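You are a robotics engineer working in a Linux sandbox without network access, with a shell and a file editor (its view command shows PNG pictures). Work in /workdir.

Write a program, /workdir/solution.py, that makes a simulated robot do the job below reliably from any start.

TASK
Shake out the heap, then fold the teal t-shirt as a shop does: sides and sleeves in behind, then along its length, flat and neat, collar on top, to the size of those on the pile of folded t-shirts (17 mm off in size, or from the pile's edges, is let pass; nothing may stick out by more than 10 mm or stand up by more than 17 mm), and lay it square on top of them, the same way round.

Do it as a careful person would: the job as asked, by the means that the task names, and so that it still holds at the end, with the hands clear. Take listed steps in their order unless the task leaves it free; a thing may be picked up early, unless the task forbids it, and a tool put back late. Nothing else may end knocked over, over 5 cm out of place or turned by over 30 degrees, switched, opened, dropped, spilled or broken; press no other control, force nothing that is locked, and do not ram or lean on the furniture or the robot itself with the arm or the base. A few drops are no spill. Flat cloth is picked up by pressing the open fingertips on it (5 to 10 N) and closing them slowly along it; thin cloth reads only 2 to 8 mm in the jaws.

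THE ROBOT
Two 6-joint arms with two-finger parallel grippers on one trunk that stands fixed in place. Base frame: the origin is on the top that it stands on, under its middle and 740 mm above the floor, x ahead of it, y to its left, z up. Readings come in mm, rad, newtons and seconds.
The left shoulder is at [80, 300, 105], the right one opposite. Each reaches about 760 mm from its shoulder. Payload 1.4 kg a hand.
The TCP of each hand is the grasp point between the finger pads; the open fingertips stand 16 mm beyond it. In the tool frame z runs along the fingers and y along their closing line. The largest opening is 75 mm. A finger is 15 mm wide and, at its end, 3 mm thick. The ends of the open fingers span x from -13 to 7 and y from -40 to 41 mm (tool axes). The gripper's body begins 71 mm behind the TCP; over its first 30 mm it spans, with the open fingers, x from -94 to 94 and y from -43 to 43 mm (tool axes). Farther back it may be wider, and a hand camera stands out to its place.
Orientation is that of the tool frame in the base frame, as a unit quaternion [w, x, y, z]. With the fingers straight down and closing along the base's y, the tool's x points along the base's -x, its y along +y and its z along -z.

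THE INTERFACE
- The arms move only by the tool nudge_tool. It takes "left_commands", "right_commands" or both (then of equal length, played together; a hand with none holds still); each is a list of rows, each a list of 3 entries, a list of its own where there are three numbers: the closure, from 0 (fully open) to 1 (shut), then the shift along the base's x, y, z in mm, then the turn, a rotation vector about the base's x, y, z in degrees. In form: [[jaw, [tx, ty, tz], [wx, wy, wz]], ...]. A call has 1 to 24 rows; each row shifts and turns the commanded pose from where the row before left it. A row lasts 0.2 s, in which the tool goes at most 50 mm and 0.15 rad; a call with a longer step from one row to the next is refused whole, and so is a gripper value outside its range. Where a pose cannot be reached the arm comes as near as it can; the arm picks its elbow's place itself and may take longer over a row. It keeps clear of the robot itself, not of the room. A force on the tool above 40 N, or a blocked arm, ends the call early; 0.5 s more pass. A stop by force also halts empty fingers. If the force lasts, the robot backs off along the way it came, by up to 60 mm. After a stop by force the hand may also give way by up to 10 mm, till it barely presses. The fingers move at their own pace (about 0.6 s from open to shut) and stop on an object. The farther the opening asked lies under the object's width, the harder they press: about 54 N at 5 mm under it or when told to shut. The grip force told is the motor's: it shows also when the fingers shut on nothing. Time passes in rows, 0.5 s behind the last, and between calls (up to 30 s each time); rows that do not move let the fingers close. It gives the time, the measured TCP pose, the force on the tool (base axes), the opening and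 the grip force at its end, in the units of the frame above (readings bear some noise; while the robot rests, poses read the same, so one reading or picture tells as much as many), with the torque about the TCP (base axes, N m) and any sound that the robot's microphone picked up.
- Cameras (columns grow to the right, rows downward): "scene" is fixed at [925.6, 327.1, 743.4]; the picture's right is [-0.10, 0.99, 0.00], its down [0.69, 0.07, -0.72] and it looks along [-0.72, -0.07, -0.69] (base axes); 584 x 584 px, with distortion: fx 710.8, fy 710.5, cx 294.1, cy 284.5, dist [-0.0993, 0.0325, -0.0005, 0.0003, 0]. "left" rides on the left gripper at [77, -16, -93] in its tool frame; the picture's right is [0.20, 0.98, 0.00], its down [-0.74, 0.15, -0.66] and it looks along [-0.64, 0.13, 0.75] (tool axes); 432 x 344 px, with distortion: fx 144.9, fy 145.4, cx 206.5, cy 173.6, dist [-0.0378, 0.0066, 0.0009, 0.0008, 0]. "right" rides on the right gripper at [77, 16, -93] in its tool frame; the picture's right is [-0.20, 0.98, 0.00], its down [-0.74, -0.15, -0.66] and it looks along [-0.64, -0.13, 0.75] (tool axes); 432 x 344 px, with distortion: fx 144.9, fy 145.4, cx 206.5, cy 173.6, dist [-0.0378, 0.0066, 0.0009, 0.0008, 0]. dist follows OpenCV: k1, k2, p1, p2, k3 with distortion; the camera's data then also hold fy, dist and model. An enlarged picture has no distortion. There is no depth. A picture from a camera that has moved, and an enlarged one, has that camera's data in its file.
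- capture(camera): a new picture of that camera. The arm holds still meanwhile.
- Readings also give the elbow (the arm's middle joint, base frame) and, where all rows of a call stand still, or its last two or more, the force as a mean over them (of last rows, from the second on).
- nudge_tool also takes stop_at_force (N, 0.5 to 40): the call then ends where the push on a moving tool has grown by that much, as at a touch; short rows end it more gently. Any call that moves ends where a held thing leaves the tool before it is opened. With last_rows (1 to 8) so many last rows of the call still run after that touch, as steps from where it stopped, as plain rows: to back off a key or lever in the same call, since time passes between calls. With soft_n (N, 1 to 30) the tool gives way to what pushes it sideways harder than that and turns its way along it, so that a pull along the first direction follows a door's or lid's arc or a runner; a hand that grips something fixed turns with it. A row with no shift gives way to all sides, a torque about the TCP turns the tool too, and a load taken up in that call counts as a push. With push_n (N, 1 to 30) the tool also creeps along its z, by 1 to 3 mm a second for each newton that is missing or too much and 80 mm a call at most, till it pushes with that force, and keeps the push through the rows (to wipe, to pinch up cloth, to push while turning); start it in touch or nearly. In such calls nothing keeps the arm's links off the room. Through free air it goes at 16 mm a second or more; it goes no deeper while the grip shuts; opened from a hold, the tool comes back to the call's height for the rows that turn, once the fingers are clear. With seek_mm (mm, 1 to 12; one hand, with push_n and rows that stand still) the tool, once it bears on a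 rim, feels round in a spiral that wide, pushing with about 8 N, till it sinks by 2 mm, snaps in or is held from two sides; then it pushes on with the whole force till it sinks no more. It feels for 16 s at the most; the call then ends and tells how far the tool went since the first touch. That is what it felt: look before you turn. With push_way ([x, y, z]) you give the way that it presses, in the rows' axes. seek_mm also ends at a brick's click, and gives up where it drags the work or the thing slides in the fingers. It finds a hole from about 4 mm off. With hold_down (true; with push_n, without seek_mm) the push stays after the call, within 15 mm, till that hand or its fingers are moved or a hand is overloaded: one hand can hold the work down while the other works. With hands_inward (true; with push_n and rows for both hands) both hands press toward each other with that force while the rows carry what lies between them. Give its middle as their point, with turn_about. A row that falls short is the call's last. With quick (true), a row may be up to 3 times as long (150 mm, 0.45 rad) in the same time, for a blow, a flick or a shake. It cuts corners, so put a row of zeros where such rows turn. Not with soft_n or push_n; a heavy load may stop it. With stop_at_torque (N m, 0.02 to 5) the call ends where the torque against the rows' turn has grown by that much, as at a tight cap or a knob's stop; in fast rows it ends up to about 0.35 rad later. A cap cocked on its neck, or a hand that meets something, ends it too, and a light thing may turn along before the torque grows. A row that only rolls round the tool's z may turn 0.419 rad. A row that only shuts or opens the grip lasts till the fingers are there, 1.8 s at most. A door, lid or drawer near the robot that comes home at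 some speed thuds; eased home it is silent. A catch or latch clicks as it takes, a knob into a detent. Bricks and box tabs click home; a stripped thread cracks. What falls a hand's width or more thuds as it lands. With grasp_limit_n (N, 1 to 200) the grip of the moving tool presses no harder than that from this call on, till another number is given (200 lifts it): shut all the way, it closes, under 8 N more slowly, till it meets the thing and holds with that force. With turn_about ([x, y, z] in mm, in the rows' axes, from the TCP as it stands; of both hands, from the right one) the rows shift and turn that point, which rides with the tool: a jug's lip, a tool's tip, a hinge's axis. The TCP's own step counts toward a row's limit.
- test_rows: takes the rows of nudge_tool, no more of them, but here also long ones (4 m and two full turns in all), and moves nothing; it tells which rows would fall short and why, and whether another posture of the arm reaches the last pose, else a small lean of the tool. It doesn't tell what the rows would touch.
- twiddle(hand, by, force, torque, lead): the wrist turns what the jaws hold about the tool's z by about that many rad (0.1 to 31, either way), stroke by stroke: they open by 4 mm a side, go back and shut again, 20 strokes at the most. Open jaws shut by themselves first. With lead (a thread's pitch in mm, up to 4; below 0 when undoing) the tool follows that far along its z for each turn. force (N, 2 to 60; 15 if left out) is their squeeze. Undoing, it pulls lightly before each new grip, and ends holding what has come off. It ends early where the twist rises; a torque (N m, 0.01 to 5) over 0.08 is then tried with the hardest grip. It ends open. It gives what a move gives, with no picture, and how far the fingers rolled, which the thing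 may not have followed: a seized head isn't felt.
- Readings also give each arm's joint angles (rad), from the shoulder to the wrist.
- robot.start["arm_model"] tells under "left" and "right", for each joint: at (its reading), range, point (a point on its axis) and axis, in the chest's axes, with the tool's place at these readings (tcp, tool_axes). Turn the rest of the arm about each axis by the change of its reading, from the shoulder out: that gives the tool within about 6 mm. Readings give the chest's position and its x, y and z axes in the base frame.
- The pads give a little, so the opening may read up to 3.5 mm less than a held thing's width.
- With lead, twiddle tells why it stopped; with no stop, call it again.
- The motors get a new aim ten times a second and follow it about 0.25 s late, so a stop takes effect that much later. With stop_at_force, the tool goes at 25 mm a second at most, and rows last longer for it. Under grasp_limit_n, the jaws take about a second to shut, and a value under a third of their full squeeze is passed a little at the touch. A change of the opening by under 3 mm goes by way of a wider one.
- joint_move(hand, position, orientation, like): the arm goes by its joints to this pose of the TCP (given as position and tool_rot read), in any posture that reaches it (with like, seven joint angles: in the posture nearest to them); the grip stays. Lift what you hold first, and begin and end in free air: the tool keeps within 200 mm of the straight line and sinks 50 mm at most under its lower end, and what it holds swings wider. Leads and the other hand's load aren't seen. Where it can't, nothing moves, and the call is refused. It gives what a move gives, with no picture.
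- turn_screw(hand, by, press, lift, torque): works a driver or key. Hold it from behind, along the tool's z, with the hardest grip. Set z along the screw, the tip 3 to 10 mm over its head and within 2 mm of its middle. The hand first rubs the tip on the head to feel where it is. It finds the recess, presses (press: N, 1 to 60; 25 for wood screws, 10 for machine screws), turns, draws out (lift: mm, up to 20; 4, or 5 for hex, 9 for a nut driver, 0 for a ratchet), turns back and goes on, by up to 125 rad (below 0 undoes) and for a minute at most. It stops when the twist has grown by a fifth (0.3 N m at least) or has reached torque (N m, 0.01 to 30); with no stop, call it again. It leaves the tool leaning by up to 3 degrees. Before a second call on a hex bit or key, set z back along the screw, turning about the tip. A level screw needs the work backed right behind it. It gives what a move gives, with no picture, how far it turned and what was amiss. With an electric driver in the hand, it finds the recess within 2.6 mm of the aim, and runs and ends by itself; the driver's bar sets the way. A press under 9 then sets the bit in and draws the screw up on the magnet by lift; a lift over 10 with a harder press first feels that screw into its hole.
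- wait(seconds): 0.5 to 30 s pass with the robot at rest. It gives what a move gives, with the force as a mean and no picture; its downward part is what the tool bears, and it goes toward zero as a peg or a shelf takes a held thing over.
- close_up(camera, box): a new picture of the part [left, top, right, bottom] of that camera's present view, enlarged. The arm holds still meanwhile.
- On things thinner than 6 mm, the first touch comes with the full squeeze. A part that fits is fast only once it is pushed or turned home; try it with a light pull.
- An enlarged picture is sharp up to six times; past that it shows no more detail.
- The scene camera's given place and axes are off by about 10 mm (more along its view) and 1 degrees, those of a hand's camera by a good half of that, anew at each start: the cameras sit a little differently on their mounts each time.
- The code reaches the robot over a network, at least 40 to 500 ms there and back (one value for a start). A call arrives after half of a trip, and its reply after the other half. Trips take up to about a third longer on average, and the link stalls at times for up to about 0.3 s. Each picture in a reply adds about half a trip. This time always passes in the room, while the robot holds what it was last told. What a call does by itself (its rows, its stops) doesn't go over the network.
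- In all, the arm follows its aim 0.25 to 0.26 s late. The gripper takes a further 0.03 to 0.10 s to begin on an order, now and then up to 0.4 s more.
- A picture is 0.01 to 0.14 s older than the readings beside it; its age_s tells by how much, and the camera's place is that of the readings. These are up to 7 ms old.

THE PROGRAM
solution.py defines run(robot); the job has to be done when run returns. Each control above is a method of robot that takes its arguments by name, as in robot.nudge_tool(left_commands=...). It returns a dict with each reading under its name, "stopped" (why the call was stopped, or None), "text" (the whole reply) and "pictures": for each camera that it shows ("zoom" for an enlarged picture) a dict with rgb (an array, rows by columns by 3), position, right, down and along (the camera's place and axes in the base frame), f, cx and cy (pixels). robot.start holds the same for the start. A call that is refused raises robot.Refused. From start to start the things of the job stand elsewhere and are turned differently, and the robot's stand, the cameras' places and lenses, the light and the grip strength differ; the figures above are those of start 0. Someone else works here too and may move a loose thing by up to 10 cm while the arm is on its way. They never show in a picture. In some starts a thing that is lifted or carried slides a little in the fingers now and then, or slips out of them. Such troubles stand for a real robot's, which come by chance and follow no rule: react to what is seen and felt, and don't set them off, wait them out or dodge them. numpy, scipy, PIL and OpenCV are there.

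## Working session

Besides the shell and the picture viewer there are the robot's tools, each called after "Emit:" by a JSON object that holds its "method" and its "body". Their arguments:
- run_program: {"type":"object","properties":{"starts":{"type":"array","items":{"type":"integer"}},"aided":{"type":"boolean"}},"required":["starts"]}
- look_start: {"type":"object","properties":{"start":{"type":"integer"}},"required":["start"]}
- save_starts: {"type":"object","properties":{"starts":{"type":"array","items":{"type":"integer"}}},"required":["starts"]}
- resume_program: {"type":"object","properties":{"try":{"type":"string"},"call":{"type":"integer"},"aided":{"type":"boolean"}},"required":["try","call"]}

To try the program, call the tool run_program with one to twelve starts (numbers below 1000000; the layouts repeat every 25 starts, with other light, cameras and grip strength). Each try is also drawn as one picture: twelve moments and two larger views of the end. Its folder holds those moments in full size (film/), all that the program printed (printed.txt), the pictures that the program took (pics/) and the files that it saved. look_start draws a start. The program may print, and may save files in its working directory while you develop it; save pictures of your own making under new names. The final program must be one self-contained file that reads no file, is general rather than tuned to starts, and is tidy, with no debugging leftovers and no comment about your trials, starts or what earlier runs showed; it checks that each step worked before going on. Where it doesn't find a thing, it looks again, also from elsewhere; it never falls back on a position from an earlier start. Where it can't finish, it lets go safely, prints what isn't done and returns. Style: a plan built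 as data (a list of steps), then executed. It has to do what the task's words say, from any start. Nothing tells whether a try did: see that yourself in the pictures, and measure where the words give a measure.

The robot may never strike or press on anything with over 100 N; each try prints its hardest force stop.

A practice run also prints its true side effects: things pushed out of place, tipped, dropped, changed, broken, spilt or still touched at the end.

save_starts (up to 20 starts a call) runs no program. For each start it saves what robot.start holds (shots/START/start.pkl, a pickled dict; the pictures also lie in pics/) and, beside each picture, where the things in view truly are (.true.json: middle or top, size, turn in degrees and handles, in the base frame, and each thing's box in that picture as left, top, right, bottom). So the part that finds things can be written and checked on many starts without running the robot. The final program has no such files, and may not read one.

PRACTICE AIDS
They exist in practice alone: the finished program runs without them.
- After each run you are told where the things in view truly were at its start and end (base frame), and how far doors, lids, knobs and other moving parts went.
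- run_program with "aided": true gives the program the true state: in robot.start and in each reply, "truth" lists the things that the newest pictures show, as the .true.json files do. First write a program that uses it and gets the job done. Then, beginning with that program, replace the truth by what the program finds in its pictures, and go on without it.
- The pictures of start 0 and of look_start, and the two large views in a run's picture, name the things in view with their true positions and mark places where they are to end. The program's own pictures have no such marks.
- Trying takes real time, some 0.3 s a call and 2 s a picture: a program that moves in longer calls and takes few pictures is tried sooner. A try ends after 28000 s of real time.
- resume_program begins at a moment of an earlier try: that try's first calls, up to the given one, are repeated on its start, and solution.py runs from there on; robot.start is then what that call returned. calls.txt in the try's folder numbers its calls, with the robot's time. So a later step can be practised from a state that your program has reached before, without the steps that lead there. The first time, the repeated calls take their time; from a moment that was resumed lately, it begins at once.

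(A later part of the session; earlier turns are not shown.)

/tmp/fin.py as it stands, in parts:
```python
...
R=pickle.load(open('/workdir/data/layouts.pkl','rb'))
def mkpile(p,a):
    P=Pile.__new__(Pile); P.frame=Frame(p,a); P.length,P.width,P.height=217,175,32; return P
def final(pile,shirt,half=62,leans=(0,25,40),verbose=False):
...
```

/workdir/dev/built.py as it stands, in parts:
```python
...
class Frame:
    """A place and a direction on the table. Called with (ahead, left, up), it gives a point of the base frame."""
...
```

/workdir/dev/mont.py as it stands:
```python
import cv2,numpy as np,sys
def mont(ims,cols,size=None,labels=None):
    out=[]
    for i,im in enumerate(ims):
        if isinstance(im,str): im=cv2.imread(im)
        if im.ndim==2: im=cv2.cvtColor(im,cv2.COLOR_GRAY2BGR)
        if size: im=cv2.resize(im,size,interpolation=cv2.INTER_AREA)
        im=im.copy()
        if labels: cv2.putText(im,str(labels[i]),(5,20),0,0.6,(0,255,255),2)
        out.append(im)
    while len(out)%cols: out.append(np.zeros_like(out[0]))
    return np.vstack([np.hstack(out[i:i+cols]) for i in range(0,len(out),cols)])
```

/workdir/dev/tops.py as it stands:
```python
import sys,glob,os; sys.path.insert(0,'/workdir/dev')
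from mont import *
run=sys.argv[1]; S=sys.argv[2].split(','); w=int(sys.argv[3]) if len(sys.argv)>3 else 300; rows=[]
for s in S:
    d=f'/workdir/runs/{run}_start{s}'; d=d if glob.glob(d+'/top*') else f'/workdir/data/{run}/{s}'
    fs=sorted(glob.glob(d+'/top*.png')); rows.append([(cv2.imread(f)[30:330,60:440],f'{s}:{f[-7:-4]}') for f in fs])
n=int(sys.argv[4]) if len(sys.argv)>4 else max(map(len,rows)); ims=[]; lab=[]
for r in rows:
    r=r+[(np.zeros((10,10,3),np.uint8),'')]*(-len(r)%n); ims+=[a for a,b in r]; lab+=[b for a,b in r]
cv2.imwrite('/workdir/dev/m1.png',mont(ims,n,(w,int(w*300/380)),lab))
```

View /workdir/dev/m1.png

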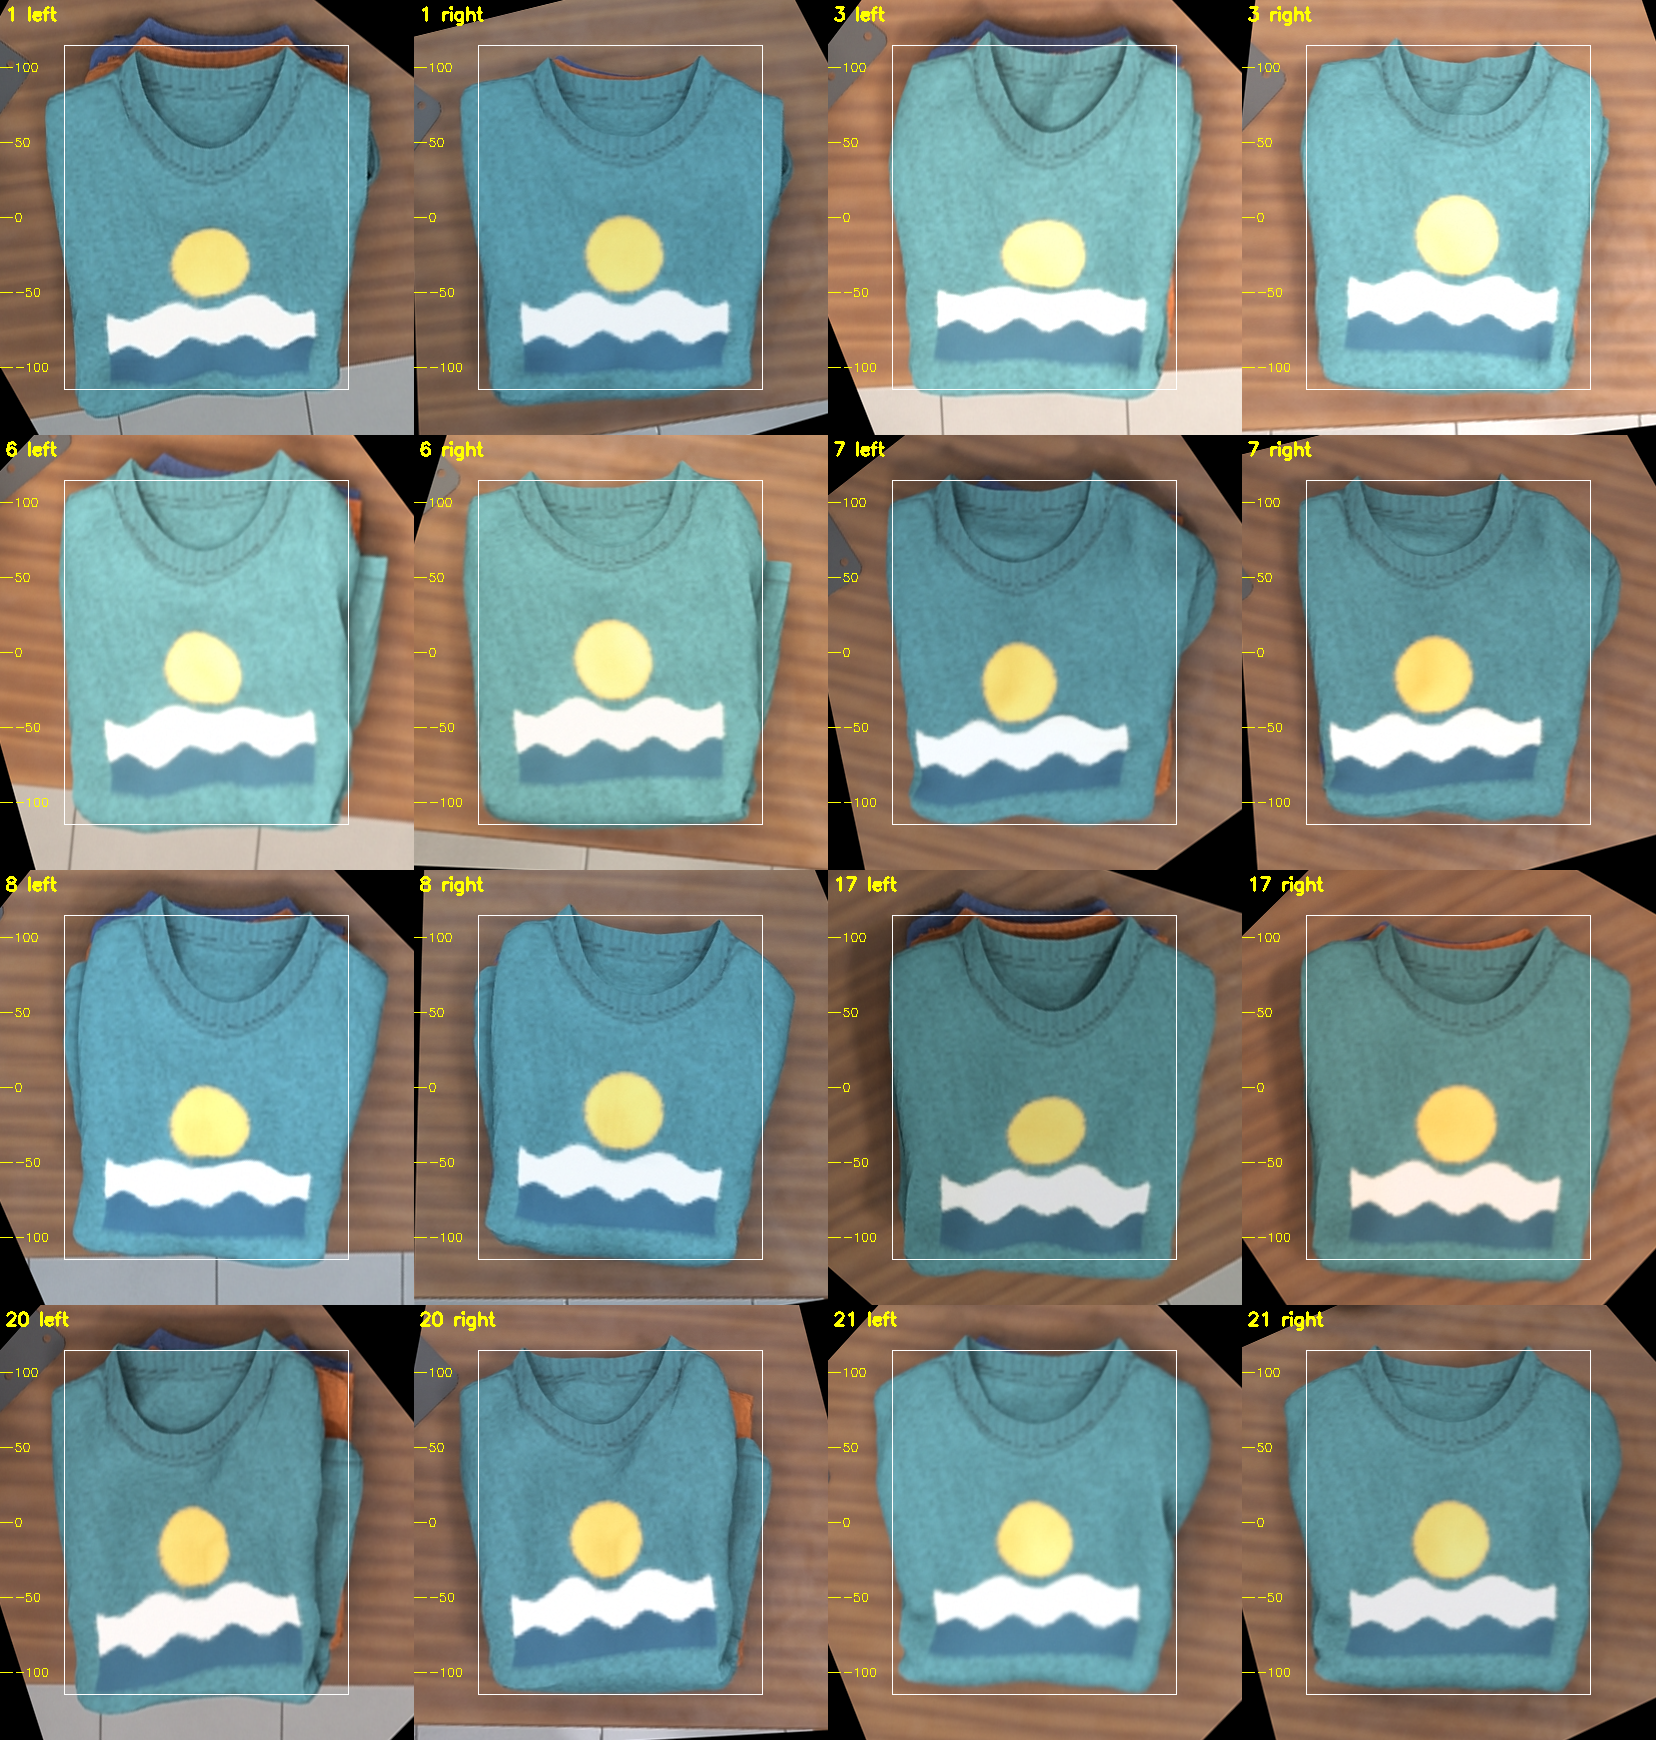

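```bash
cd /workdir/dev; cat > /tmp/fin2.py <<'E'
import sys; sys.path.insert(0,'/tmp')
from fin import *
for half in (30,36,42,48):
  print('half',half)
  for s in (1,7,17,20):
    p,a,_=R[s]; P=mkpile(p,a)
    o=final(P,Frame((224,220),133),half); print(s,p,a,round(o[0]),*o[1:],sep=' | ')
E
python /tmp/fin2.py; for s in 1 7 17 20; do grep -A3 "OP fold it along" /workdir/data/052/$s/log.txt | grep stance;  grep -B2 "OP fold it along" /workdir/data/052/$s/log.txt | grep sides; done
```

```text
half 30
1 | [254.0, -185.0] | 125.0 | 353 | ('pinch', 1, 29, ['l yaw 44 tilt -34 lean 0', 'r yaw 29 tilt 43 lean -0']) | ('lift', 46, 'e', 0, 'gap', 30, 'own', 84, ['l yaw 36 tilt -32 lean -23', 'r yaw 22 tilt 39 lean 31']) | ('lay', 104, 'e', 1, 'gap', 25, 'own', 26, ['l yaw 47 tilt -42 lean -13', 'r yaw -10 tilt 47 lean -14'])
7 | [211.0, -103.0] | 147.0 | 566 | ('pinch', 4, 20, ['l yaw 52 tilt -41 lean 1', 'r yaw 46 tilt 26 lean -0']) | ('lift', 65, 'e', 1, 'gap', 27, 'own', 27, ['l yaw 54 tilt -39 lean -7', 'r yaw 69 tilt 41 lean 29']) | ('lay', 9, 'e', 0, 'gap', 30, 'own', 30, ['l yaw 56 tilt -40 lean 12', 'r yaw 67 tilt 43 lean 29'])
17 | [242.0, -122.0] | 105.0 | 598 | ('pinch', 4, 20, ['l yaw 52 tilt -41 lean 1', 'r yaw 46 tilt 26 lean -0']) | ('lift', 87, 'e', 0, 'gap', 27, 'own', 30, ['l yaw 34 tilt -43 lean -36', 'r yaw 22 tilt 32 lean 27']) | ('lay', 75, 'e', 0, 'gap', 29, 'own', 29, ['l yaw 43 tilt -44 lean -2', 'r yaw 4 tilt 29 lean 3'])
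20 | [255.0, -186.0] | 135.0 | 447 | ('pinch', 1, 29, ['l yaw 44 tilt -34 lean 0', 'r yaw 24 tilt 43 lean -0']) | ('lift', 43, 'e', 0, 'gap', 30, 'own', 88, ['l yaw 46 tilt -34 lean -26', 'r yaw 23 tilt 35 lean 29']) | ('lay', 36, 'e', 0, 'gap', 29, 'own', 28, ['l yaw 52 tilt -34 lean -8', 'r yaw 16 tilt 30 lean 43'])
half 36
1 | [254.0, -185.0] | 125.0 | 375 | ('pinch', 1, 28, ['l yaw 49 tilt -35 lean 0', 'r yaw 31 tilt 35 lean 0']) | ('lift', 51, 'e', 0, 'gap', 29, 'own', 83, ['l yaw 44 tilt -36 lean -18', 'r yaw 25 tilt 37 lean 27']) | ('lay', 73, 'e', 1, 'gap', 26, 'own', 27, ['l yaw 58 tilt -46 lean 1', 'r yaw 8 tilt 18 lean -2'])
7 | [211.0, -103.0] | 147.0 | 381 | ('pinch', 3, 22, ['l yaw 51 tilt -39 lean 0', 'r yaw 46 tilt 25 lean -0']) | ('lift', 57, 'e', 1, 'gap', 29, 'own', 27, ['l yaw 55 tilt -37 lean -7', 'r yaw 66 tilt 38 lean 29']) | ('lay', 7, 'e', 0, 'gap', 30, 'own', 30, ['l yaw 56 tilt -38 lean 16', 'r yaw 65 tilt 40 lean 30'])
17 | [242.0, -122.0] | 105.0 | 415 | ('pinch', 3, 22, ['l yaw 51 tilt -39 lean 0', 'r yaw 46 tilt 25 lean -0']) | ('lift', 78, 'e', 0, 'gap', 29, 'own', 30, ['l yaw 32 tilt -40 lean -37', 'r yaw 23 tilt 30 lean 27']) | ('lay', 73, 'e', 0, 'gap', 29, 'own', 29, ['l yaw 41 tilt -42 lean -8', 'r yaw 4 tilt 28 lean 0'])
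20 | [255.0, -186.0] | 135.0 | 382 | ('pinch', 3, 22, ['l yaw 51 tilt -39 lean 0', 'r yaw 46 tilt 25 lean -0']) | ('lift', 56, 'e', 0, 'gap', 29, 'own', 81, ['l yaw 56 tilt -34 lean -8', 'r yaw 50 tilt 36 lean 13']) | ('lay', 17, 'e', 0, 'gap', 30, 'own', 28, ['l yaw 59 tilt -35 lean -2', 'r yaw 50 tilt 41 lean 31'])
half 42
1 | [254.0, -185.0] | 125.0 | 218 | ('pinch', 1, 27, ['l yaw 48 tilt -35 lean 0', 'r yaw 36 tilt 28 lean -0']) | ('lift', 53, 'e', 0, 'gap', 30, 'own', 73, ['l yaw 45 tilt -37 lean -18', 'r yaw 31 tilt 32 lean 18']) | ('lay', 40, 'e', 0, 'gap', 30, 'own', 28, ['l yaw 52 tilt -37 lean -9', 'r yaw 28 tilt 31 lean 30'])
7 | [211.0, -103.0] | 147.0 | 207 | ('pinch', 2, 25, ['l yaw 49 tilt -37 lean 0', 'r yaw 44 tilt 24 lean -0']) | ('lift', 53, 'e', 1, 'gap', 30, 'own', 28, ['l yaw 55 tilt -34 lean -10', 'r yaw 64 tilt 34 lean 28']) | ('lay', 7, 'e', 0, 'gap', 30, 'own', 30, ['l yaw 58 tilt -37 lean 16', 'r yaw 61 tilt 30 lean 16'])
17 | [242.0, -122.0] | 105.0 | 244 | ('pinch', 2, 25, ['l yaw 49 tilt -37 lean 0', 'r yaw 44 tilt 24 lean -0']) | ('lift', 73, 'e', 0, 'gap', 30, 'own', 30, ['l yaw 29 tilt -36 lean -38', 'r yaw 22 tilt 27 lean 27']) | ('lay', 74, 'e', 0, 'gap', 29, 'own', 29, ['l yaw 38 tilt -40 lean -13', 'r yaw 4 tilt 27 lean -2'])
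20 | [255.0, -186.0] | 135.0 | 219 | ('pinch', 2, 25, ['l yaw 49 tilt -37 lean 0', 'r yaw 44 tilt 24 lean -0']) | ('lift', 53, 'e', 0, 'gap', 30, 'own', 82, ['l yaw 54 tilt -33 lean -11', 'r yaw 48 tilt 36 lean 14']) | ('lay', 41, 'e', 0, 'gap', 30, 'own', 27, ['l yaw 60 tilt -33 lean -2', 'r yaw 48 tilt 40 lean 31'])
half 48
1 | [254.0, -185.0] | 125.0 | 147 | ('pinch', 1, 28, ['l yaw 47 tilt -35 lean 0', 'r yaw 41 tilt 24 lean -0']) | ('lift', 52, 'e', 0, 'gap', 30, 'own', 76, ['l yaw 43 tilt -32 lean -20', 'r yaw 36 tilt 32 lean 19']) | ('lay', 64, 'e', 0, 'gap', 29, 'own', 27, ['l yaw 51 tilt -36 lean -11', 'r yaw 34 tilt 22 lean 8'])
7 | [211.0, -103.0] | 147.0 | 132 | ('pinch', 1, 27, ['l yaw 48 tilt -35 lean 0', 'r yaw 44 tilt 23 lean -0']) | ('lift', 48, 'e', 1, 'gap', 30, 'own', 28, ['l yaw 55 tilt -32 lean -12', 'r yaw 63 tilt 33 lean 26']) | ('lay', 6, 'e', 0, 'gap', 30, 'own', 30, ['l yaw 58 tilt -34 lean 15', 'r yaw 62 tilt 34 lean 31'])
17 | [242.0, -122.0] | 105.0 | 168 | ('pinch', 1, 27, ['l yaw 48 tilt -35 lean 0', 'r yaw 44 tilt 23 lean -0']) | ('lift', 69, 'e', 0, 'gap', 30, 'own', 30, ['l yaw 26 tilt -33 lean -39', 'r yaw 23 tilt 24 lean 25']) | ('lay', 71, 'e', 0, 'gap', 29, 'own', 29, ['l yaw 35 tilt -39 lean -16', 'r yaw 6 tilt 23 lean -3'])
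20 | [255.0, -186.0] | 135.0 | 150 | ('pinch', 1, 27, ['l yaw 48 tilt -35 lean 0', 'r yaw 44 tilt 23 lean -0']) | ('lift', 50, 'e', 0, 'gap', 30, 'own', 84, ['l yaw 52 tilt -31 lean -13', 'r yaw 48 tilt 37 lean 16']) | ('lay', 69, 'e', 0, 'gap', 28, 'own', 26, ['l yaw 58 tilt -32 lean -5', 'r yaw 46 tilt 37 lean 24'])
  stance 119 ['l yaw 47 tilt -28 lean -0', 'r yaw 44 tilt 24 lean -0']
  sides? 230,187 133 2,2,2,2,3,4,4,3,3,3,1,-1,2,4,3,3,2,2,3,3,2,3,-1,1,0,2,-1,-2 -436,2 -159,-7
  stance 101 ['l yaw 49 tilt -30 lean -0', 'r yaw 44 tilt 21 lean -0']
  sides? 231,188 133 1,0,1,0,1,2,3,4,4,5,4,14,19,12,4,3,2,3,2,2,3,5,0,2,3,-4,1,-2 -440,5 -160,6
  stance 118 ['l yaw 43 tilt -19 lean -0', 'r yaw 38 tilt 27 lean -0']
  sides? 253,241 128 3,4,4,4,6,6,6,6,6,5,2,0,4,3,5,5,5,4,5,6,7,11,-1,3,1,2,-3,-2 -430,2 -155,-5
  stance 101 ['l yaw 46 tilt -30 lean -0', 'r yaw 46 tilt 17 lean -0']
  sides? 212,175 136 0,3,3,3,3,5,5,5,5,2,2,1,1,3,3,2,2,3,3,2,3,3,1,3,-5,6,-1,-2 -438,2 -160,-8
```

```bash
cd /workdir/dev; cat exp_final1.py | head -70; echo ------; cat x_final.py; ls /workdir/runs | sed 's/_start.*//' | uniq -c | tr '\n' ' '; ls /workdir; ls /workdir/*.md 2>/dev/null
```

```text
import sys,os; sys.path.insert(0,'/workdir/dev')
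from bot4 import *
def run(robot):
    b=start(robot); t0=time.time(); look(b,BOX); S={'left':1,'right':-1}
    at=place(np.array([411,197.]),-89.5); pl=place(np.array([278,-161.]),-46); box=[[x,y,z] for x in(130,450) for y in(-340,50) for z in (0,200)]; W=77
    T={h:(at(0,W*S[h]),.5) for h in S}
    lift={h:[at(0,(W+2)*S[h],60),at(0,(W+2)*S[h],150),at(0,(W+2)*S[h],262)] for h in S}
    move={h:[pl(-135,(W+2)*S[h],262)] for h in S}
    lay={h:[pl(-125,(W+2)*S[h],242),pl(40,(W+2)*S[h],92),pl(84,(W+2)*S[h],60)] for h in S}
    lean={'left':[0,20,30],'right':[0,40,50]}
    Q=best(b,T,{h:lift[h]+move[h]+lay[h] for h in S},{h:[0]*4+lean[h] for h in S}); say(time.time()-t0)
    if not b.grab(Q,HANDS,jaw=0,rows=10,floor=3): return
    b.go({h:lift[h][:2] for h in S},'lift',step=14); look(b,[at(i,j,z) for i in(-200,200) for j in(-170,170) for z in(0,230)])
    b.go({h:lift[h][2:] for h in S},'lift',step=14); look(b,[at(i,j,z) for i in(-150,150) for j in(-170,170) for z in(0,300)])
    b.go(move,'move',step=25); look(b,box)
    b.go(lay,'lay',lean,step=13); look(b,box); b.pic('left'); b.pic('right')
    b.release(HANDS,jaw=.5,by={h:heading(-46)*45+UP*8 for h in S}); b.travel({'left':np.array([0.9,-0.15,1.0,1.44,0,0]),'right':np.array([0.18,-0.31,1.07,1.44,-0.2,1.95])}); look(b,box)
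    zoom(b,'right',[pl(i*160,j*140,42) for i in(-1,1) for j in(-1,1)]); say(b.teal()); b.save(); say(time.ctime())
------
def setup(robot):
    robot.start.update(robot.wait(seconds=.5)); b=Job(robot); e=b.eyes; f='/workdir/data/cal_023_126.pkl'
    if _os.path.exists(f):
        e.errors,e.wood,b.top,pd=_pickle.load(open(f,'rb')); b.pile=Pile.__new__(Pile); b.pile.__dict__=pd; b.pile.frame=Frame(*pd['frame']); b.arms.anchor()
        for h in HANDS: b.arms.offset[h]=e.errors[h][:6]; b.arms.joints[h]=b.arms.joints[h]+b.arms.offset[h]
    else:
        views=e.calibrate(); b.top=free_top(e,views); b.pile=Pile(e,views); b.find_pile()
        if 'mock' not in _os.getcwd(): _pickle.dump((e.errors,e.wood,b.top,dict(b.pile.__dict__,frame=(b.pile.frame.origin,b.pile.frame.angle))),open(f,'wb'))
    p=b.pile; trace('pile',p.frame.origin,p.frame.angle,p.length,p.width,p.height); return b
def run(robot):
    b=setup(robot); b.find_cloth((410,200),6); b.shirt=Frame((412,0),90)
    box=[[x,y,z] for x in(130,450) for y in(-340,50) for z in (0,200)]
    try: b.fold_onto_pile()
    except Trouble as e: trace('TROUBLE',e); glance(b)
    scene_zoom(robot,box)
      1 004       1 005       4 006       1 007       1 008       1 009       1 010       1 011       1 012       1 013       1 014       1 015       2 016       2 017       1 018       1 019       1 020       1 021       1 022       1 023       1 024       1 025       1 026       1 027       1 028       1 029       1 030       1 031       1 032       1 033       1 034       1 035       1 036       1 037       1 038       1 039       1 040       3 041       1 042      12 043       1 044       1 045       2 046       1 047      12 048       6 049      12 050       8 051      12 052 data
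dev
pics
runs
shots
solution.py
start0
```

```bash
cd /workdir/dev; cat /workdir/data/052/7/calls.txt | tail -32 | cut -c1-150; cut -c1-220 /workdir/data/052/7/log.txt | sed -n '/OP fold the second/,$p'; cat /tmp/strip.py; cat vw.py replay.py
```

```text
162 322.9 s capture
163 326.6 s nudge_tool
164 326.7 s capture
165 326.9 s capture
166 327.5 s close_up
167 327.7 s close_up
168 338.9 s nudge_tool
169 340.2 s nudge_tool
170 340.3 s capture
171 340.5 s capture
172 342.2 s nudge_tool
173 344.3 s nudge_tool
174 347.3 s nudge_tool
175 348.2 s nudge_tool
176 352.0 s nudge_tool
177 352.2 s close_up
178 356.4 s nudge_tool
179 356.5 s capture
180 362.5 s nudge_tool
181 363.8 s nudge_tool
182 363.9 s capture
183 370.0 s nudge_tool
184 372.1 s nudge_tool
185 377.6 s nudge_tool
186 379.1 s nudge_tool
187 379.2 s capture
188 379.5 s capture
189 379.8 s close_up
190 380.0 s close_up
191 380.3 s capture
192 380.6 s close_up
193 380.8 s capture
OP fold the second side in behind min 22
  stance 14 ['l yaw -46 tilt 5 lean 0', 'r yaw 137 tilt -32 lean 0']
  pinch.travel t=292.7 r13 | l 320,190,231 e -3,-2,9 F 0,1,0 op 38.0 | r 473,-148,236 e -10,-3,-1 F -3,-2,-4 op 38.1 gap 201  
  pinch.travel t=296.9 r5 | l 289,225,132 e 2,-2,0 F 0,1,1 op 38.0 | r 587,-79,137 e 2,3,5 F -4,-3,-2 op 38.1 gap 108  
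  fold_second_side.pinch t=298.9 r4 | l 304,209,34 e 0,0,0 F 0,1,1 op 38.0 | r 570,-65,41 e 2,-1,7 F -2,-2,0 op 38.1 gap 76  
  pinch.press t=301.4 r16 | l 304,209,3 e 0,0,2 F 1,0,12 op 37.1 | r 568,-66,6 e 0,-2,3 F -3,-3,5 op 36.9 gap 75  
  pinch.shut t=303.1 r18 | l 303,207,3 e -2,-2,2 F -1,0,13 op 5.1 | r 569,-65,7 e 1,-1,4 F -1,1,9 op 3.9 gap 74  
  pinch.shut t=303.9 r8 | l 303,207,3 e -2,-2,2 F -1,-1,13 op 5.1 | r 569,-65,7 e 1,-1,4 F 0,1,8 op 3.9 gap 74  
  carry.carry t=306.8 r26 | l 215,133,118 e 0,0,1 F 1,0,-1 op 4.3 | r 483,-152,119 e -1,3,-4 F 1,2,0 op 3.8 gap 77  
     gl012 [[[507,-129,12],[511,-145,68],[333,140,16],[330,140,1]],[203,152,47]] 0.25 128.0
  carry.carry t=310.2 r31 | l 302,210,9 e 2,-4,1 F 0,0,1 op 4.4 | r 574,-67,15 e 0,2,7 F -4,-3,0 op 3.8 gap 85  
  release.grip t=311.4 r10 | l 303,210,8 e 3,-4,0 F -1,-1,0 op 37.1 | r 574,-66,14 e 1,3,6 F -4,-4,0 op 37.9 gap 85  
  fold_second_side.release t=312.7 r8 | l 307,211,89 e 7,-3,1 F 0,-1,0 op 37.1 | r 575,-66,84 e 1,3,-4 F 0,0,0 op 37.9 gap 91  
  overlook.travel t=318.2 r5 | l 331,152,256 e 2,-1,-9 F 0,0,-1 op 0.0 | r 425,-126,262 e 6,3,-1 F 3,0,3 op 0.2 gap 177  
  overlook.travel t=321.6 r3 | l 328,153,411 e -3,-1,2 F 0,1,-2 op 0.0 | r 314,-136,409 e -4,-1,0 F 0,0,2 op 0.2 gap 194  
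SEEN k013 area 71900 mid 386,28 print 337,69 ('[[[510,-134,6],[562,-100,2],[335,145,4],[330,139,1]],[240,182,2]]', 0.47, 30.0)
  sides? 231,188 133 1,0,1,0,1,2,3,4,4,5,4,14,19,12,4,3,2,3,2,2,3,5,0,2,3,-4,1,-2 -440,5 -160,6
OP fold it along its length onto the pile min 25
  overlook.travel t=326.6 r9 | l 253,59,411 e 2,-1,2 F 0,0,-1 op 0.0 | r 304,-111,406 e 1,1,-4 F 1,-1,-1 op 0.2 gap 123  
  stance 101 ['l yaw 49 tilt -30 lean -0', 'r yaw 44 tilt 21 lean -0']
  pinch.travel t=338.9 r21 | l 438,67,168 e -7,-14,37 F -3,0,-1 op 74.7 | r 293,-60,248 e -34,-27,115 F 1,0,0 op 74.2 gap 103  
  pinch.travel t=340.2 r1 | l 449,78,134 e 3,-3,2 F -4,1,-1 op 74.7 | r 321,-34,130 e -6,-1,-3 F 1,1,0 op 74.2 gap 49  
  fold_onto_pile.pinch t=342.2 r4 | l 428,64,35 e -1,-1,0 F -5,0,-1 op 74.7 | r 341,-18,36 e -3,-2,1 F 1,1,1 op 74.2 gap 30  
  pinch.press t=344.3 r15 | l 429,62,9 e 1,-2,5 F 0,0,12 op 74.7 | r 342,-16,6 e -2,-1,3 F -2,-1,9 op 74.2 gap 31  
  pinch.shut t=347.3 r34 | l 425,65,8 e -4,1,4 F -2,1,10 op 7.9 | r 342,-16,6 e -3,0,3 F -2,-1,8 op 6.7 gap 31  
  pinch.shut t=348.2 r11 | l 425,65,8 e -4,1,4 F -2,0,10 op 7.9 | r 342,-16,6 e -3,0,3 F -2,-1,8 op 6.7 gap 31  
  carry.carry t=352.0 r40 | l 427,62,283 e -3,-3,4 F 0,0,-1 op 6.8 | r 340,-19,280 e -3,-2,1 F 0,0,-1 op 6.7 gap 33  
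     [[[371,1,92],[448,30,105],[440,48,137],[420,35,146]],[361,35,89],[[489,29,115],[433,110,167],[302,27,107],[362,-44,105]]] 0.12 310.0
  carry.carry t=356.4 r43 | l 129,12,279 e 4,-4,3 F 2,-1,3 op 6.8 | r 64,-89,276 e 3,-4,0 F 0,0,2 op 6.6 gap 46  
     gl015 [[[83,-57,86],[139,-14,96],[133,4,130],[119,-13,139]],[62,-29,86]] 0.11 305.0
  carry.carry t=362.5 r82 | l 283,-85,93 e -22,12,21 F -4,3,0 op 6.7 | r 220,-190,85 e -21,9,13 F 1,0,1 op 6.5 gap 36  
  carry.carry t=363.8 r20 | l 302,-98,77 e -3,-1,5 F -4,3,-1 op 6.7 | r 241,-202,69 e 0,-3,-3 F -1,1,-1 op 6.5 gap 49  
    ['l yaw 55 tilt -28 lean 10', 'r yaw 58 tilt 40 lean 36']
     gl016 [[[121,-93,43],[179,-30,48],[202,-28,56],[179,-67,52]],[115,-56,43]] 0.26 97.0
  release.grip t=370.0 r52 | l 302,-99,78 e -3,-2,6 F 0,-1,0 op 37.8 | r 240,-200,71 e -1,-1,-1 F -2,1,-1 op 37.4 gap 49  
  fold_onto_pile.release t=372.1 r13 | l 344,-124,158 e 1,-2,-2 F -1,0,0 op 37.8 | r 277,-222,164 e -3,1,4 F -1,1,1 op 37.4 gap 71  
  overlook.travel t=377.6 r5 | l 271,27,387 e 20,-33,-22 F 0,0,2 op 0.0 | r 296,-119,365 e 2,1,-6 F 1,-1,-1 op 0.0 gap 95  
  overlook.travel t=379.1 r1 | l 248,60,409 e -3,1,0 F 0,0,3 op 0.0 | r 295,-112,411 e -6,-1,2 F 0,-1,-1 op 0.0 gap 125  
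SEEN k017 area 39984 mid 206,-103 print 238,-137 ('[[[121,-93,43],[179,-30,48],[201,-27,54],[179,-67,53]],[114,-57,43]]', 0.28, 81.0)
RESULT back,right,front,left 2,26,6,10 pile 220 177 34
     [[[121,-93,43],[179,-30,48],[201,-27,54],[179,-67,53]],[114,-57,43],[[253,-221,64],[340,-99,62],[197,23,43],[75,-134,58]]] 0.28 81.0
END min 31
import sys,re; sys.path.insert(0,'/workdir/dev')
from vw import *
run=sys.argv[1]; ims=[]; lab=[]
for s in sys.argv[2].split(','):
    L=open(f'/workdir/data/{run}/{s}/log.txt').read()
    if 'OP fold it along' not in L: continue
    L=L[:L.index('OP fold it along')]; k=re.findall(r'SEEN k(\d+)',L)[-1]; m=re.findall(r'sides\? (-?\d+),(-?\d+) (-?\d+)',L)[-1]
    d,V_=views_of(f'/workdir/data/{run}/{s}/k{k}_cloth.pkl'); t=d['truth']; S=Frame((int(m[0]),int(m[1])),int(m[2])); F=Frame(S(-215),S.angle)
    im=top(V_[int(sys.argv[3])],10,F,240,1.6,(430,180),.55)
    for i,p in enumerate(t['own_corners']):
        a,b=F.local(np.array(p)); cv2.circle(im,(int((132-b)*1.6),int((240-a)*1.6)),4,(0,0,255),-1)
    ims.append(im); lab.append(f"{s} z{t['top_z']:.0f}")
cv2.imwrite('/workdir/dev/m1.png',mont(ims,4,None,lab))
import sys,pickle,glob,json; sys.path.insert(0,'/workdir/dev')
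from built import *
from mont import mont
def views_of(f):
    d=pickle.load(open(f,'rb')); V=[]
    for x in d['views']:
        v=View.__new__(View); v.__dict__=x; V.append(v)
    return d,V
def top(v,z,F,size=280,k=1.6,box=None,asp=.7):
    g=(np.mgrid[-size*k:size*k,-size*asp*k:size*asp*k]/k).transpose(1,2,0)*[-1,-1]; P=np.dstack([F.place(g),np.full(g.shape[:2],z)])
    px,seen=v.pixels(P); im=cv2.remap(v.rgb,px,None,cv2.INTER_CUBIC)[...,::-1].copy()
    for a in range(-250,251,50): cv2.line(im,(0,int((size-a)*k)),(12,int((size-a)*k)),(0,255,255)); cv2.putText(im,str(a),(14,int((size-a)*k)+4),0,.4,(0,255,255))
    if box: cv2.rectangle(im,(int((size*asp-box[1]/2)*k),int((size-box[0]/2)*k)),(int((size*asp+box[1]/2)*k),int((size+box[0]/2)*k)),(255,255,255))
    return im
# plans one step from a saved state with the mock robot
import sys,pickle,os,glob; sys.path.insert(0,'/workdir/dev')
from mock import *
from vw import views_of
os.makedirs('/tmp/mock_start8',exist_ok=True); os.chdir('/tmp/mock_start8')
class Stop(Exception): pass
def state(run,s,k):
    d=pickle.load(open(f'/workdir/data/{run}/{s}/k001_survey.pkl','rb')); m=Mock([lambda:None]); j=Job(m); j.top=d['top']; P=Pile.__new__(Pile); P.__dict__.update(d['pile'])
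    if not hasattr(P.frame,'ahead'): P.frame=Frame(*P.frame)
    j.pile=j.planner.pile=P; j.side=1 if P.frame.origin[1]<0 else -1
    c,V_=views_of(f'/workdir/data/{run}/{s}/k{k:03d}_cloth.pkl'); j.eyes.wood=c['wood']; j.cloth=Cloth(j.eyes,V_,c['height']); j.truth=c['truth']
    j.check_unmoved=lambda p:None; j.find_pile=lambda:j.pile
    def stop(*a): raise Stop
    j.find_cloth=stop; B.glance=B.mark=B.scene_zoom=lambda *a,**k:None
    j.arms.travel({h:lookout(h,-.1*MIRROR[h]) for h in HANDS},SHUT); j.rows=[]; send=j.arms.send
    def spy(rows,quick): j.rows.append(rows); send(rows,quick)
    j.arms.send=spy
    return j
def act(f,*a):
    try: f(*a)
    except Stop: pass
if __name__=='__main__':
    j=state('050',22,7); V.update(hem_grip=0); act(j.spread_from_hem,j.hem())
    for rows in j.rows[-5:-2]:
        print()
        for r in rows:
            Q={h:r[h][0] for h in r}; b={h:chain(h,Q[h])[2] for h in Q}
            print(*[f'{h[0]} {Q[h].round(2)} {fingertips(h,Q[h]).round()} own {own_gaps(h,b[h]).min():.0f}' for h in Q],'gap',round(gaps(*b.values()).min()))
```

```bash
cd /workdir/dev; python tops.py 052 3,4,10,12 240 7; for s in 3 4 10 12; do echo == $s; grep -E "^(OP|SEEN|TROUBLE|  hem)" /workdir/data/052/$s/log.txt | cut -c1-170; done
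```

```text
== 3
SEEN k002 area 29868 mid 488,140 print None ('[[[430,198,1],[488,154,1],[455,42,1],[505,239,1]],[533,71,5]]', 0.2, 111.0)
OP string the heap out min 2
SEEN k003 area 37536 mid 377,376 print None ('[[[327,338,39],[392,312,6],[479,384,30],[288,321,1]],[357,263,4]]', 0.26, 67.0)
OP string the heap out min 7
SEEN k004 area 52000 mid 406,186 print None ('[[[355,152,32],[400,1,3],[347,69,7],[448,396,1]],[391,163,46]]', 0.36, 51.0)
  hem? 143 1,-2,-5,-11,15,39,21,-1,-40,-19,2,24,-1,1,2,3
OP shake it out by two corners min 11
SEEN k006 area 85800 mid 329,195 print 334,224 ('[[[299,144,2],[123,62,2],[418,21,6],[332,397,19]],[465,271,2]]', 0.59, 45.0)
  hem? 164 2,1,-1,-9,1,0,-1,-6,11,-1,-16,-28,-31,-16,0,0
  hem? 164 2,1,-1,-9,1,0,-1,-6,11,-1,-16,-28,-31,-16,0,0
OP string the heap out min 15
SEEN k007 area 57856 mid 372,233 print None ('[[[266,64,2],[382,131,27],[478,378,18],[366,68,27]],[446,217,4]]', 0.4, 40.0)
  hem? 148 11,6,1,-4,-1,5,-12,-31,40,20,0,-19,-28,-14,-6,0
OP shake it out by two corners min 19
SEEN k009 area 97256 mid 346,197 print None ('[[[124,45,6],[356,113,15],[344,403,35],[451,21,2]],[493,270,2]]', 0.67, 43.0)
  hem? 166 1,1,0,-2,0,0,1,-7,20,4,-10,-24,-30,-13,0,0
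  hem? 166 1,1,0,-2,0,0,1,-7,20,4,-10,-24,-30,-13,0,0
  hem? 166 1,1,0,-2,0,0,1,-7,20,4,-10,-24,-30,-13,0,0
OP shake it out by two corners min 23
SEEN k011 area 103168 mid 347,166 print None ('[[[429,-34,5],[552,219,2],[295,433,17],[141,18,13]],[307,206,6]]', 0.72, 32.0)
  hem? 157 -1,0,0,1,-3,2,2,2,4,3,0,-2,1,0,1,-1
  hem? 157 -1,0,0,1,-3,2,2,2,4,3,0,-2,1,0,1,-1
  hem? 157 -1,0,0,1,-3,2,2,2,4,3,0,-2,1,0,1,-1
OP lay it flat from its hem min 27
SEEN k013 area 140424 mid 399,105 print 352,139 ('[[[517,-120,5],[654,108,2],[390,292,1],[233,22,1]],[232,221,2]]', 0.92, 29.0)
  hem? 153 1,0,-1,0,-10,-2,2,6,3,2,-1,-3,-1,-1,0,1
OP fold the first side in behind min 30
SEEN k015 area 106156 mid 382,44 print 308,50 ('[[[503,-144,2],[612,-28,9],[445,253,2],[299,106,1]],[207,152,2]]', 0.71, 26.0)
OP fold the second side in behind min 32
SEEN k017 area 71412 mid 366,7 print 322,62 ('[[[502,-146,2],[542,-114,2],[296,106,8],[303,108,1]],[222,165,2]]', 0.48, 32.0)
OP fold it along its length onto the pile min 34
SEEN k021 area 40636 mid 250,-196 print 282,-226 ('[[[179,-180,43],[256,-86,49],[234,-172,57],[250,-169,56]],[193,-108,43]]', 0.28, 84.0)
== 4
SEEN k002 area 29456 mid 477,151 print None ('[[[430,198,1],[488,154,1],[455,42,1],[505,239,1]],[533,71,5]]', 0.2, 111.0)
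OP string the heap out min 2
SEEN k003 area 44784 mid 385,191 print None ('[[[349,-36,8],[342,149,14],[460,389,11],[338,52,1]],[441,248,2]]', 0.31, 60.0)
  hem? 151 3,-9,-26,-42,-24,-1,19,41,-39,-18,0,-1,-15,-4,8,13
OP shake it out by two corners min 7
SEEN k005 area 76132 mid 335,225 print None ('[[[119,89,22],[423,145,11],[383,446,29],[432,42,2]],[468,300,2]]', 0.52, 41.0)
  hem? 168 1,3,2,-3,2,0,-3,-7,12,0,-9,-22,-30,-13,0,-1
  hem? 168 1,3,2,-3,2,0,-3,-7,12,0,-9,-22,-30,-13,0,-1
OP string the heap out min 12
SEEN k006 area 41604 mid 390,241 print None ('[[[523,356,13],[467,181,5],[375,112,1],[321,167,23]],[393,125,7]]', 0.29, 77.0)
  hem? 136 1,1,-1,-2,5,0,-8,-24,43,22,1,-22,-47,-31,-18,-5
OP shake it out by two corners min 16
SEEN k008 area 81144 mid 286,210 print 218,186 ('[[[365,437,2],[402,257,2],[218,29,1],[465,158,12]],[239,48,7]]', 0.55, 30.0)
  hem? 166 1,3,-16,-6,-12,0,7,5,-2,-1,3,6,-4,1,1,1
  hem? 166 1,3,-16,-6,-12,0,7,5,-2,-1,3,6,-4,1,1,1
OP string the heap out min 20
SEEN k009 area 53096 mid 393,268 print None ('[[[349,149,1],[372,120,20],[536,321,11],[444,184,1]],[516,337,2]]', 0.36, 52.0)
  hem? 137 -11,-20,-17,-21,-7,2,11,34,-21,-11,0,11,-2,8,9,3
OP shake it out by two corners min 24
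SEEN k011 area 82112 mid 306,239 print None ('[[[223,31,8],[268,79,20],[426,375,14],[463,149,1]],[421,378,2]]', 0.55, 36.0)
  hem? 167 1,0,0,-6,0,2,-3,-8,-14,-1,1,-13,-23,-13,2,1
  hem? 167 1,0,0,-6,0,2,-3,-8,-14,-1,1,-13,-23,-13,2,1
OP string the heap out min 28
SEEN k012 area 52796 mid 374,207 print None ('[[[295,5,4],[382,55,25],[521,357,1],[367,158,1]],[483,331,2]]', 0.36, 48.0)
  hem? 137 12,7,-1,-4,-1,0,-3,-11,17,-1,-20,-41,-50,-30,-11,1
OP shake it out by two corners min 31
SEEN k014 area 72232 mid 309,251 print None ('[[[155,56,3],[268,99,22],[431,397,3],[453,141,1]],[398,386,2]]', 0.49, 36.0)
  hem? 164 -7,4,-1,1,2,-9,-17,-36,3,1,-2,-7,4,-1,-9,-22
  hem? 164 -7,4,-1,1,2,-9,-17,-36,3,1,-2,-7,4,-1,-9,-22
== 10
SEEN k002 area 30056 mid 492,146 print None ('[[[430,198,1],[488,154,1],[455,42,1],[505,239,1]],[533,71,5]]', 0.2, 111.0)
OP string the heap out min 2
SEEN k003 area 55772 mid 407,215 print 398,238 ('[[[369,-10,2],[358,181,5],[461,414,6],[316,89,5]],[397,316,1]]', 0.38, 48.0)
  hem? 139 11,-1,-19,-34,-32,-14,0,18,-31,-19,-7,3,1,-3,1,18
OP shake it out by two corners min 7
SEEN k005 area 77768 mid 327,234 print None ('[[[98,90,7],[403,143,14],[343,456,16],[419,66,1]],[447,322,2]]', 0.53, 38.0)
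  hem? 168 2,0,1,-2,0,1,0,-5,29,12,-5,-19,-27,-12,1,1
  hem? 168 2,0,1,-2,0,1,0,-5,29,12,-5,-19,-27,-12,1,1
OP string the heap out min 12
SEEN k006 area 42032 mid 383,247 print None ('[[[507,397,12],[365,236,47],[385,118,8],[307,197,12]],[361,92,10]]', 0.29, 53.0)
  hem? 159 -1,1,1,0,-6,2,1,-19,39,34,11,-4,1,-1,-12,-7
  hem? 159 -1,1,1,0,-6,2,1,-19,39,34,11,-4,1,-1,-12,-7
OP string the heap out min 16
SEEN k007 area 42124 mid 411,298 print None ('[[[371,239,2],[331,112,19],[424,290,48],[422,365,46]],[498,345,38]]', 0.29, 62.0)
  hem? 146 2,-5,-11,-12,-5,12,28,35,-13,0,9,13,-10,-1,6,5
  hem? 146 2,-5,-11,-12,-5,12,28,35,-13,0,9,13,-10,-1,6,5
OP string the heap out min 21
SEEN k008 area 46136 mid 405,300 print None ('[[[390,369,36],[517,444,15],[421,181,36],[348,214,1]],[364,181,3]]', 0.32, 52.0)
  hem? 154 -2,1,-1,-3,-1,9,23,40,-16,1,7,-1,0,9,4,-5
OP shake it out by two corners min 26
SEEN k010 area 67500 mid 282,223 print None ('[[[301,339,3],[337,481,20],[447,178,7],[183,53,2]],[220,88,2]]', 0.47, 43.0)
  hem? 164 1,0,-11,-28,-17,0,18,-1,-6,-2,2,1,-3,-1,1,1
  hem? 164 1,0,-11,-28,-17,0,18,-1,-6,-2,2,1,-3,-1,1,1
== 12
SEEN k002 area 29312 mid 490,135 print None ('[[[430,198,1],[488,154,1],[455,42,1],[505,239,1]],[533,71,5]]', 0.2, 111.0)
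OP string the heap out min 2
SEEN k003 area 50272 mid 386,241 print None ('[[[377,11,2],[372,207,4],[414,445,8],[384,141,1]],[387,372,2]]', 0.37, 49.0)
  hem? 134 4,-4,-17,-34,-16,1,1,24,-44,-26,-6,2,-9,-12,0,11
OP shake it out by two corners min 7
SEEN k005 area 76880 mid 323,230 print None ('[[[127,65,4],[377,137,11],[339,448,14],[422,67,2]],[434,326,2]]', 0.54, 42.0)
  hem? 166 -1,1,1,-1,1,1,0,-4,37,19,2,-16,-25,-10,0,-1
  hem? 166 -1,1,1,-1,1,1,0,-4,37,19,2,-16,-25,-10,0,-1
OP string the heap out min 11
SEEN k006 area 47288 mid 370,298 print None ('[[[476,475,2],[429,298,1],[406,183,1],[427,240,51]],[311,133,25]]', 0.34, 54.0)
  hem? 154 3,6,4,-4,-1,3,-2,-24,45,22,0,-23,-34,-19,-10,-2
  hem? 154 3,6,4,-4,-1,3,-2,-24,45,22,0,-23,-34,-19,-10,-2
OP string the heap out min 16
SEEN k007 area 45560 mid 404,330 print None ('[[[434,188,2],[343,159,2],[460,305,14],[403,274,21]],[450,504,2]]', 0.33, 50.0)
  hem? 135 -8,-20,-34,-48,-23,0,22,46,-13,0,0,0,-2,-1,3,4
OP shake it out by two corners min 19
SEEN k009 area 108748 mid 340,232 print None ('[[[368,20,2],[107,101,4],[355,270,13],[562,287,12]],[367,458,2]]', 0.75, 29.0)
  hem? 143 1,2,-1,-6,3,2,0,-7,0,2,1,-2,-16,1,0,1
  hem? 143 1,2,-1,-6,3,2,0,-7,0,2,1,-2,-16,1,0,1
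  hem? 143 1,2,-1,-6,3,2,0,-7,0,2,1,-2,-16,1,0,1
OP lay it flat from its hem min 24
TROUBLE stopped in row 7 (right hand): the arm was blocked; the commanded pose is now the measured one
SEEN k011 area 108680 mid 341,233 print None ('[[[375,24,2],[107,101,4],[355,270,13],[562,287,12]],[367,458,2]]', 0.74, 29.0)
  hem? 144 0,1,-3,-9,2,3,1,-8,-1,4,1,0,-15,2,0,0
  hem? 144 0,1,-3,-9,2,3,1,-8,-1,4,1,0,-15,2,0,0
  hem? 144 0,1,-3,-9,2,3,1,-8,-1,4,1,0,-15,2,0,0
OP lay it flat from its hem min 26
TROUBLE stopped in row 7 (right hand): the arm was blocked; the commanded pose is now the measured one
SEEN k013 area 102412 mid 337,238 print None ('[[[388,39,2],[110,100,3],[355,270,13],[554,281,11]],[367,459,2]]', 0.7, 33.0)
  hem? 139 0,-1,-1,0,6,-1,-9,-15,-3,0,0,1,0,0,2,1
  hem? 139 0,-1,-1,0,6,-1,-9,-15,-3,0,0,1,0,0,2,1
  hem? 139 0,-1,-1,0,6,-1,-9,-15,-3,0,0,1,0,0,2,1
OP lay it flat from its hem min 28
SEEN k015 area 100776 mid 450,153 print 376,185 ('[[[535,-23,11],[609,159,13],[386,299,13],[253,96,4]],[329,281,2]]', 0.69, 40.0)
  hem? 169 -14,-20,-3,5,-2,-11,3,8,8,2,-2,-7,4,2,-1,-7
```

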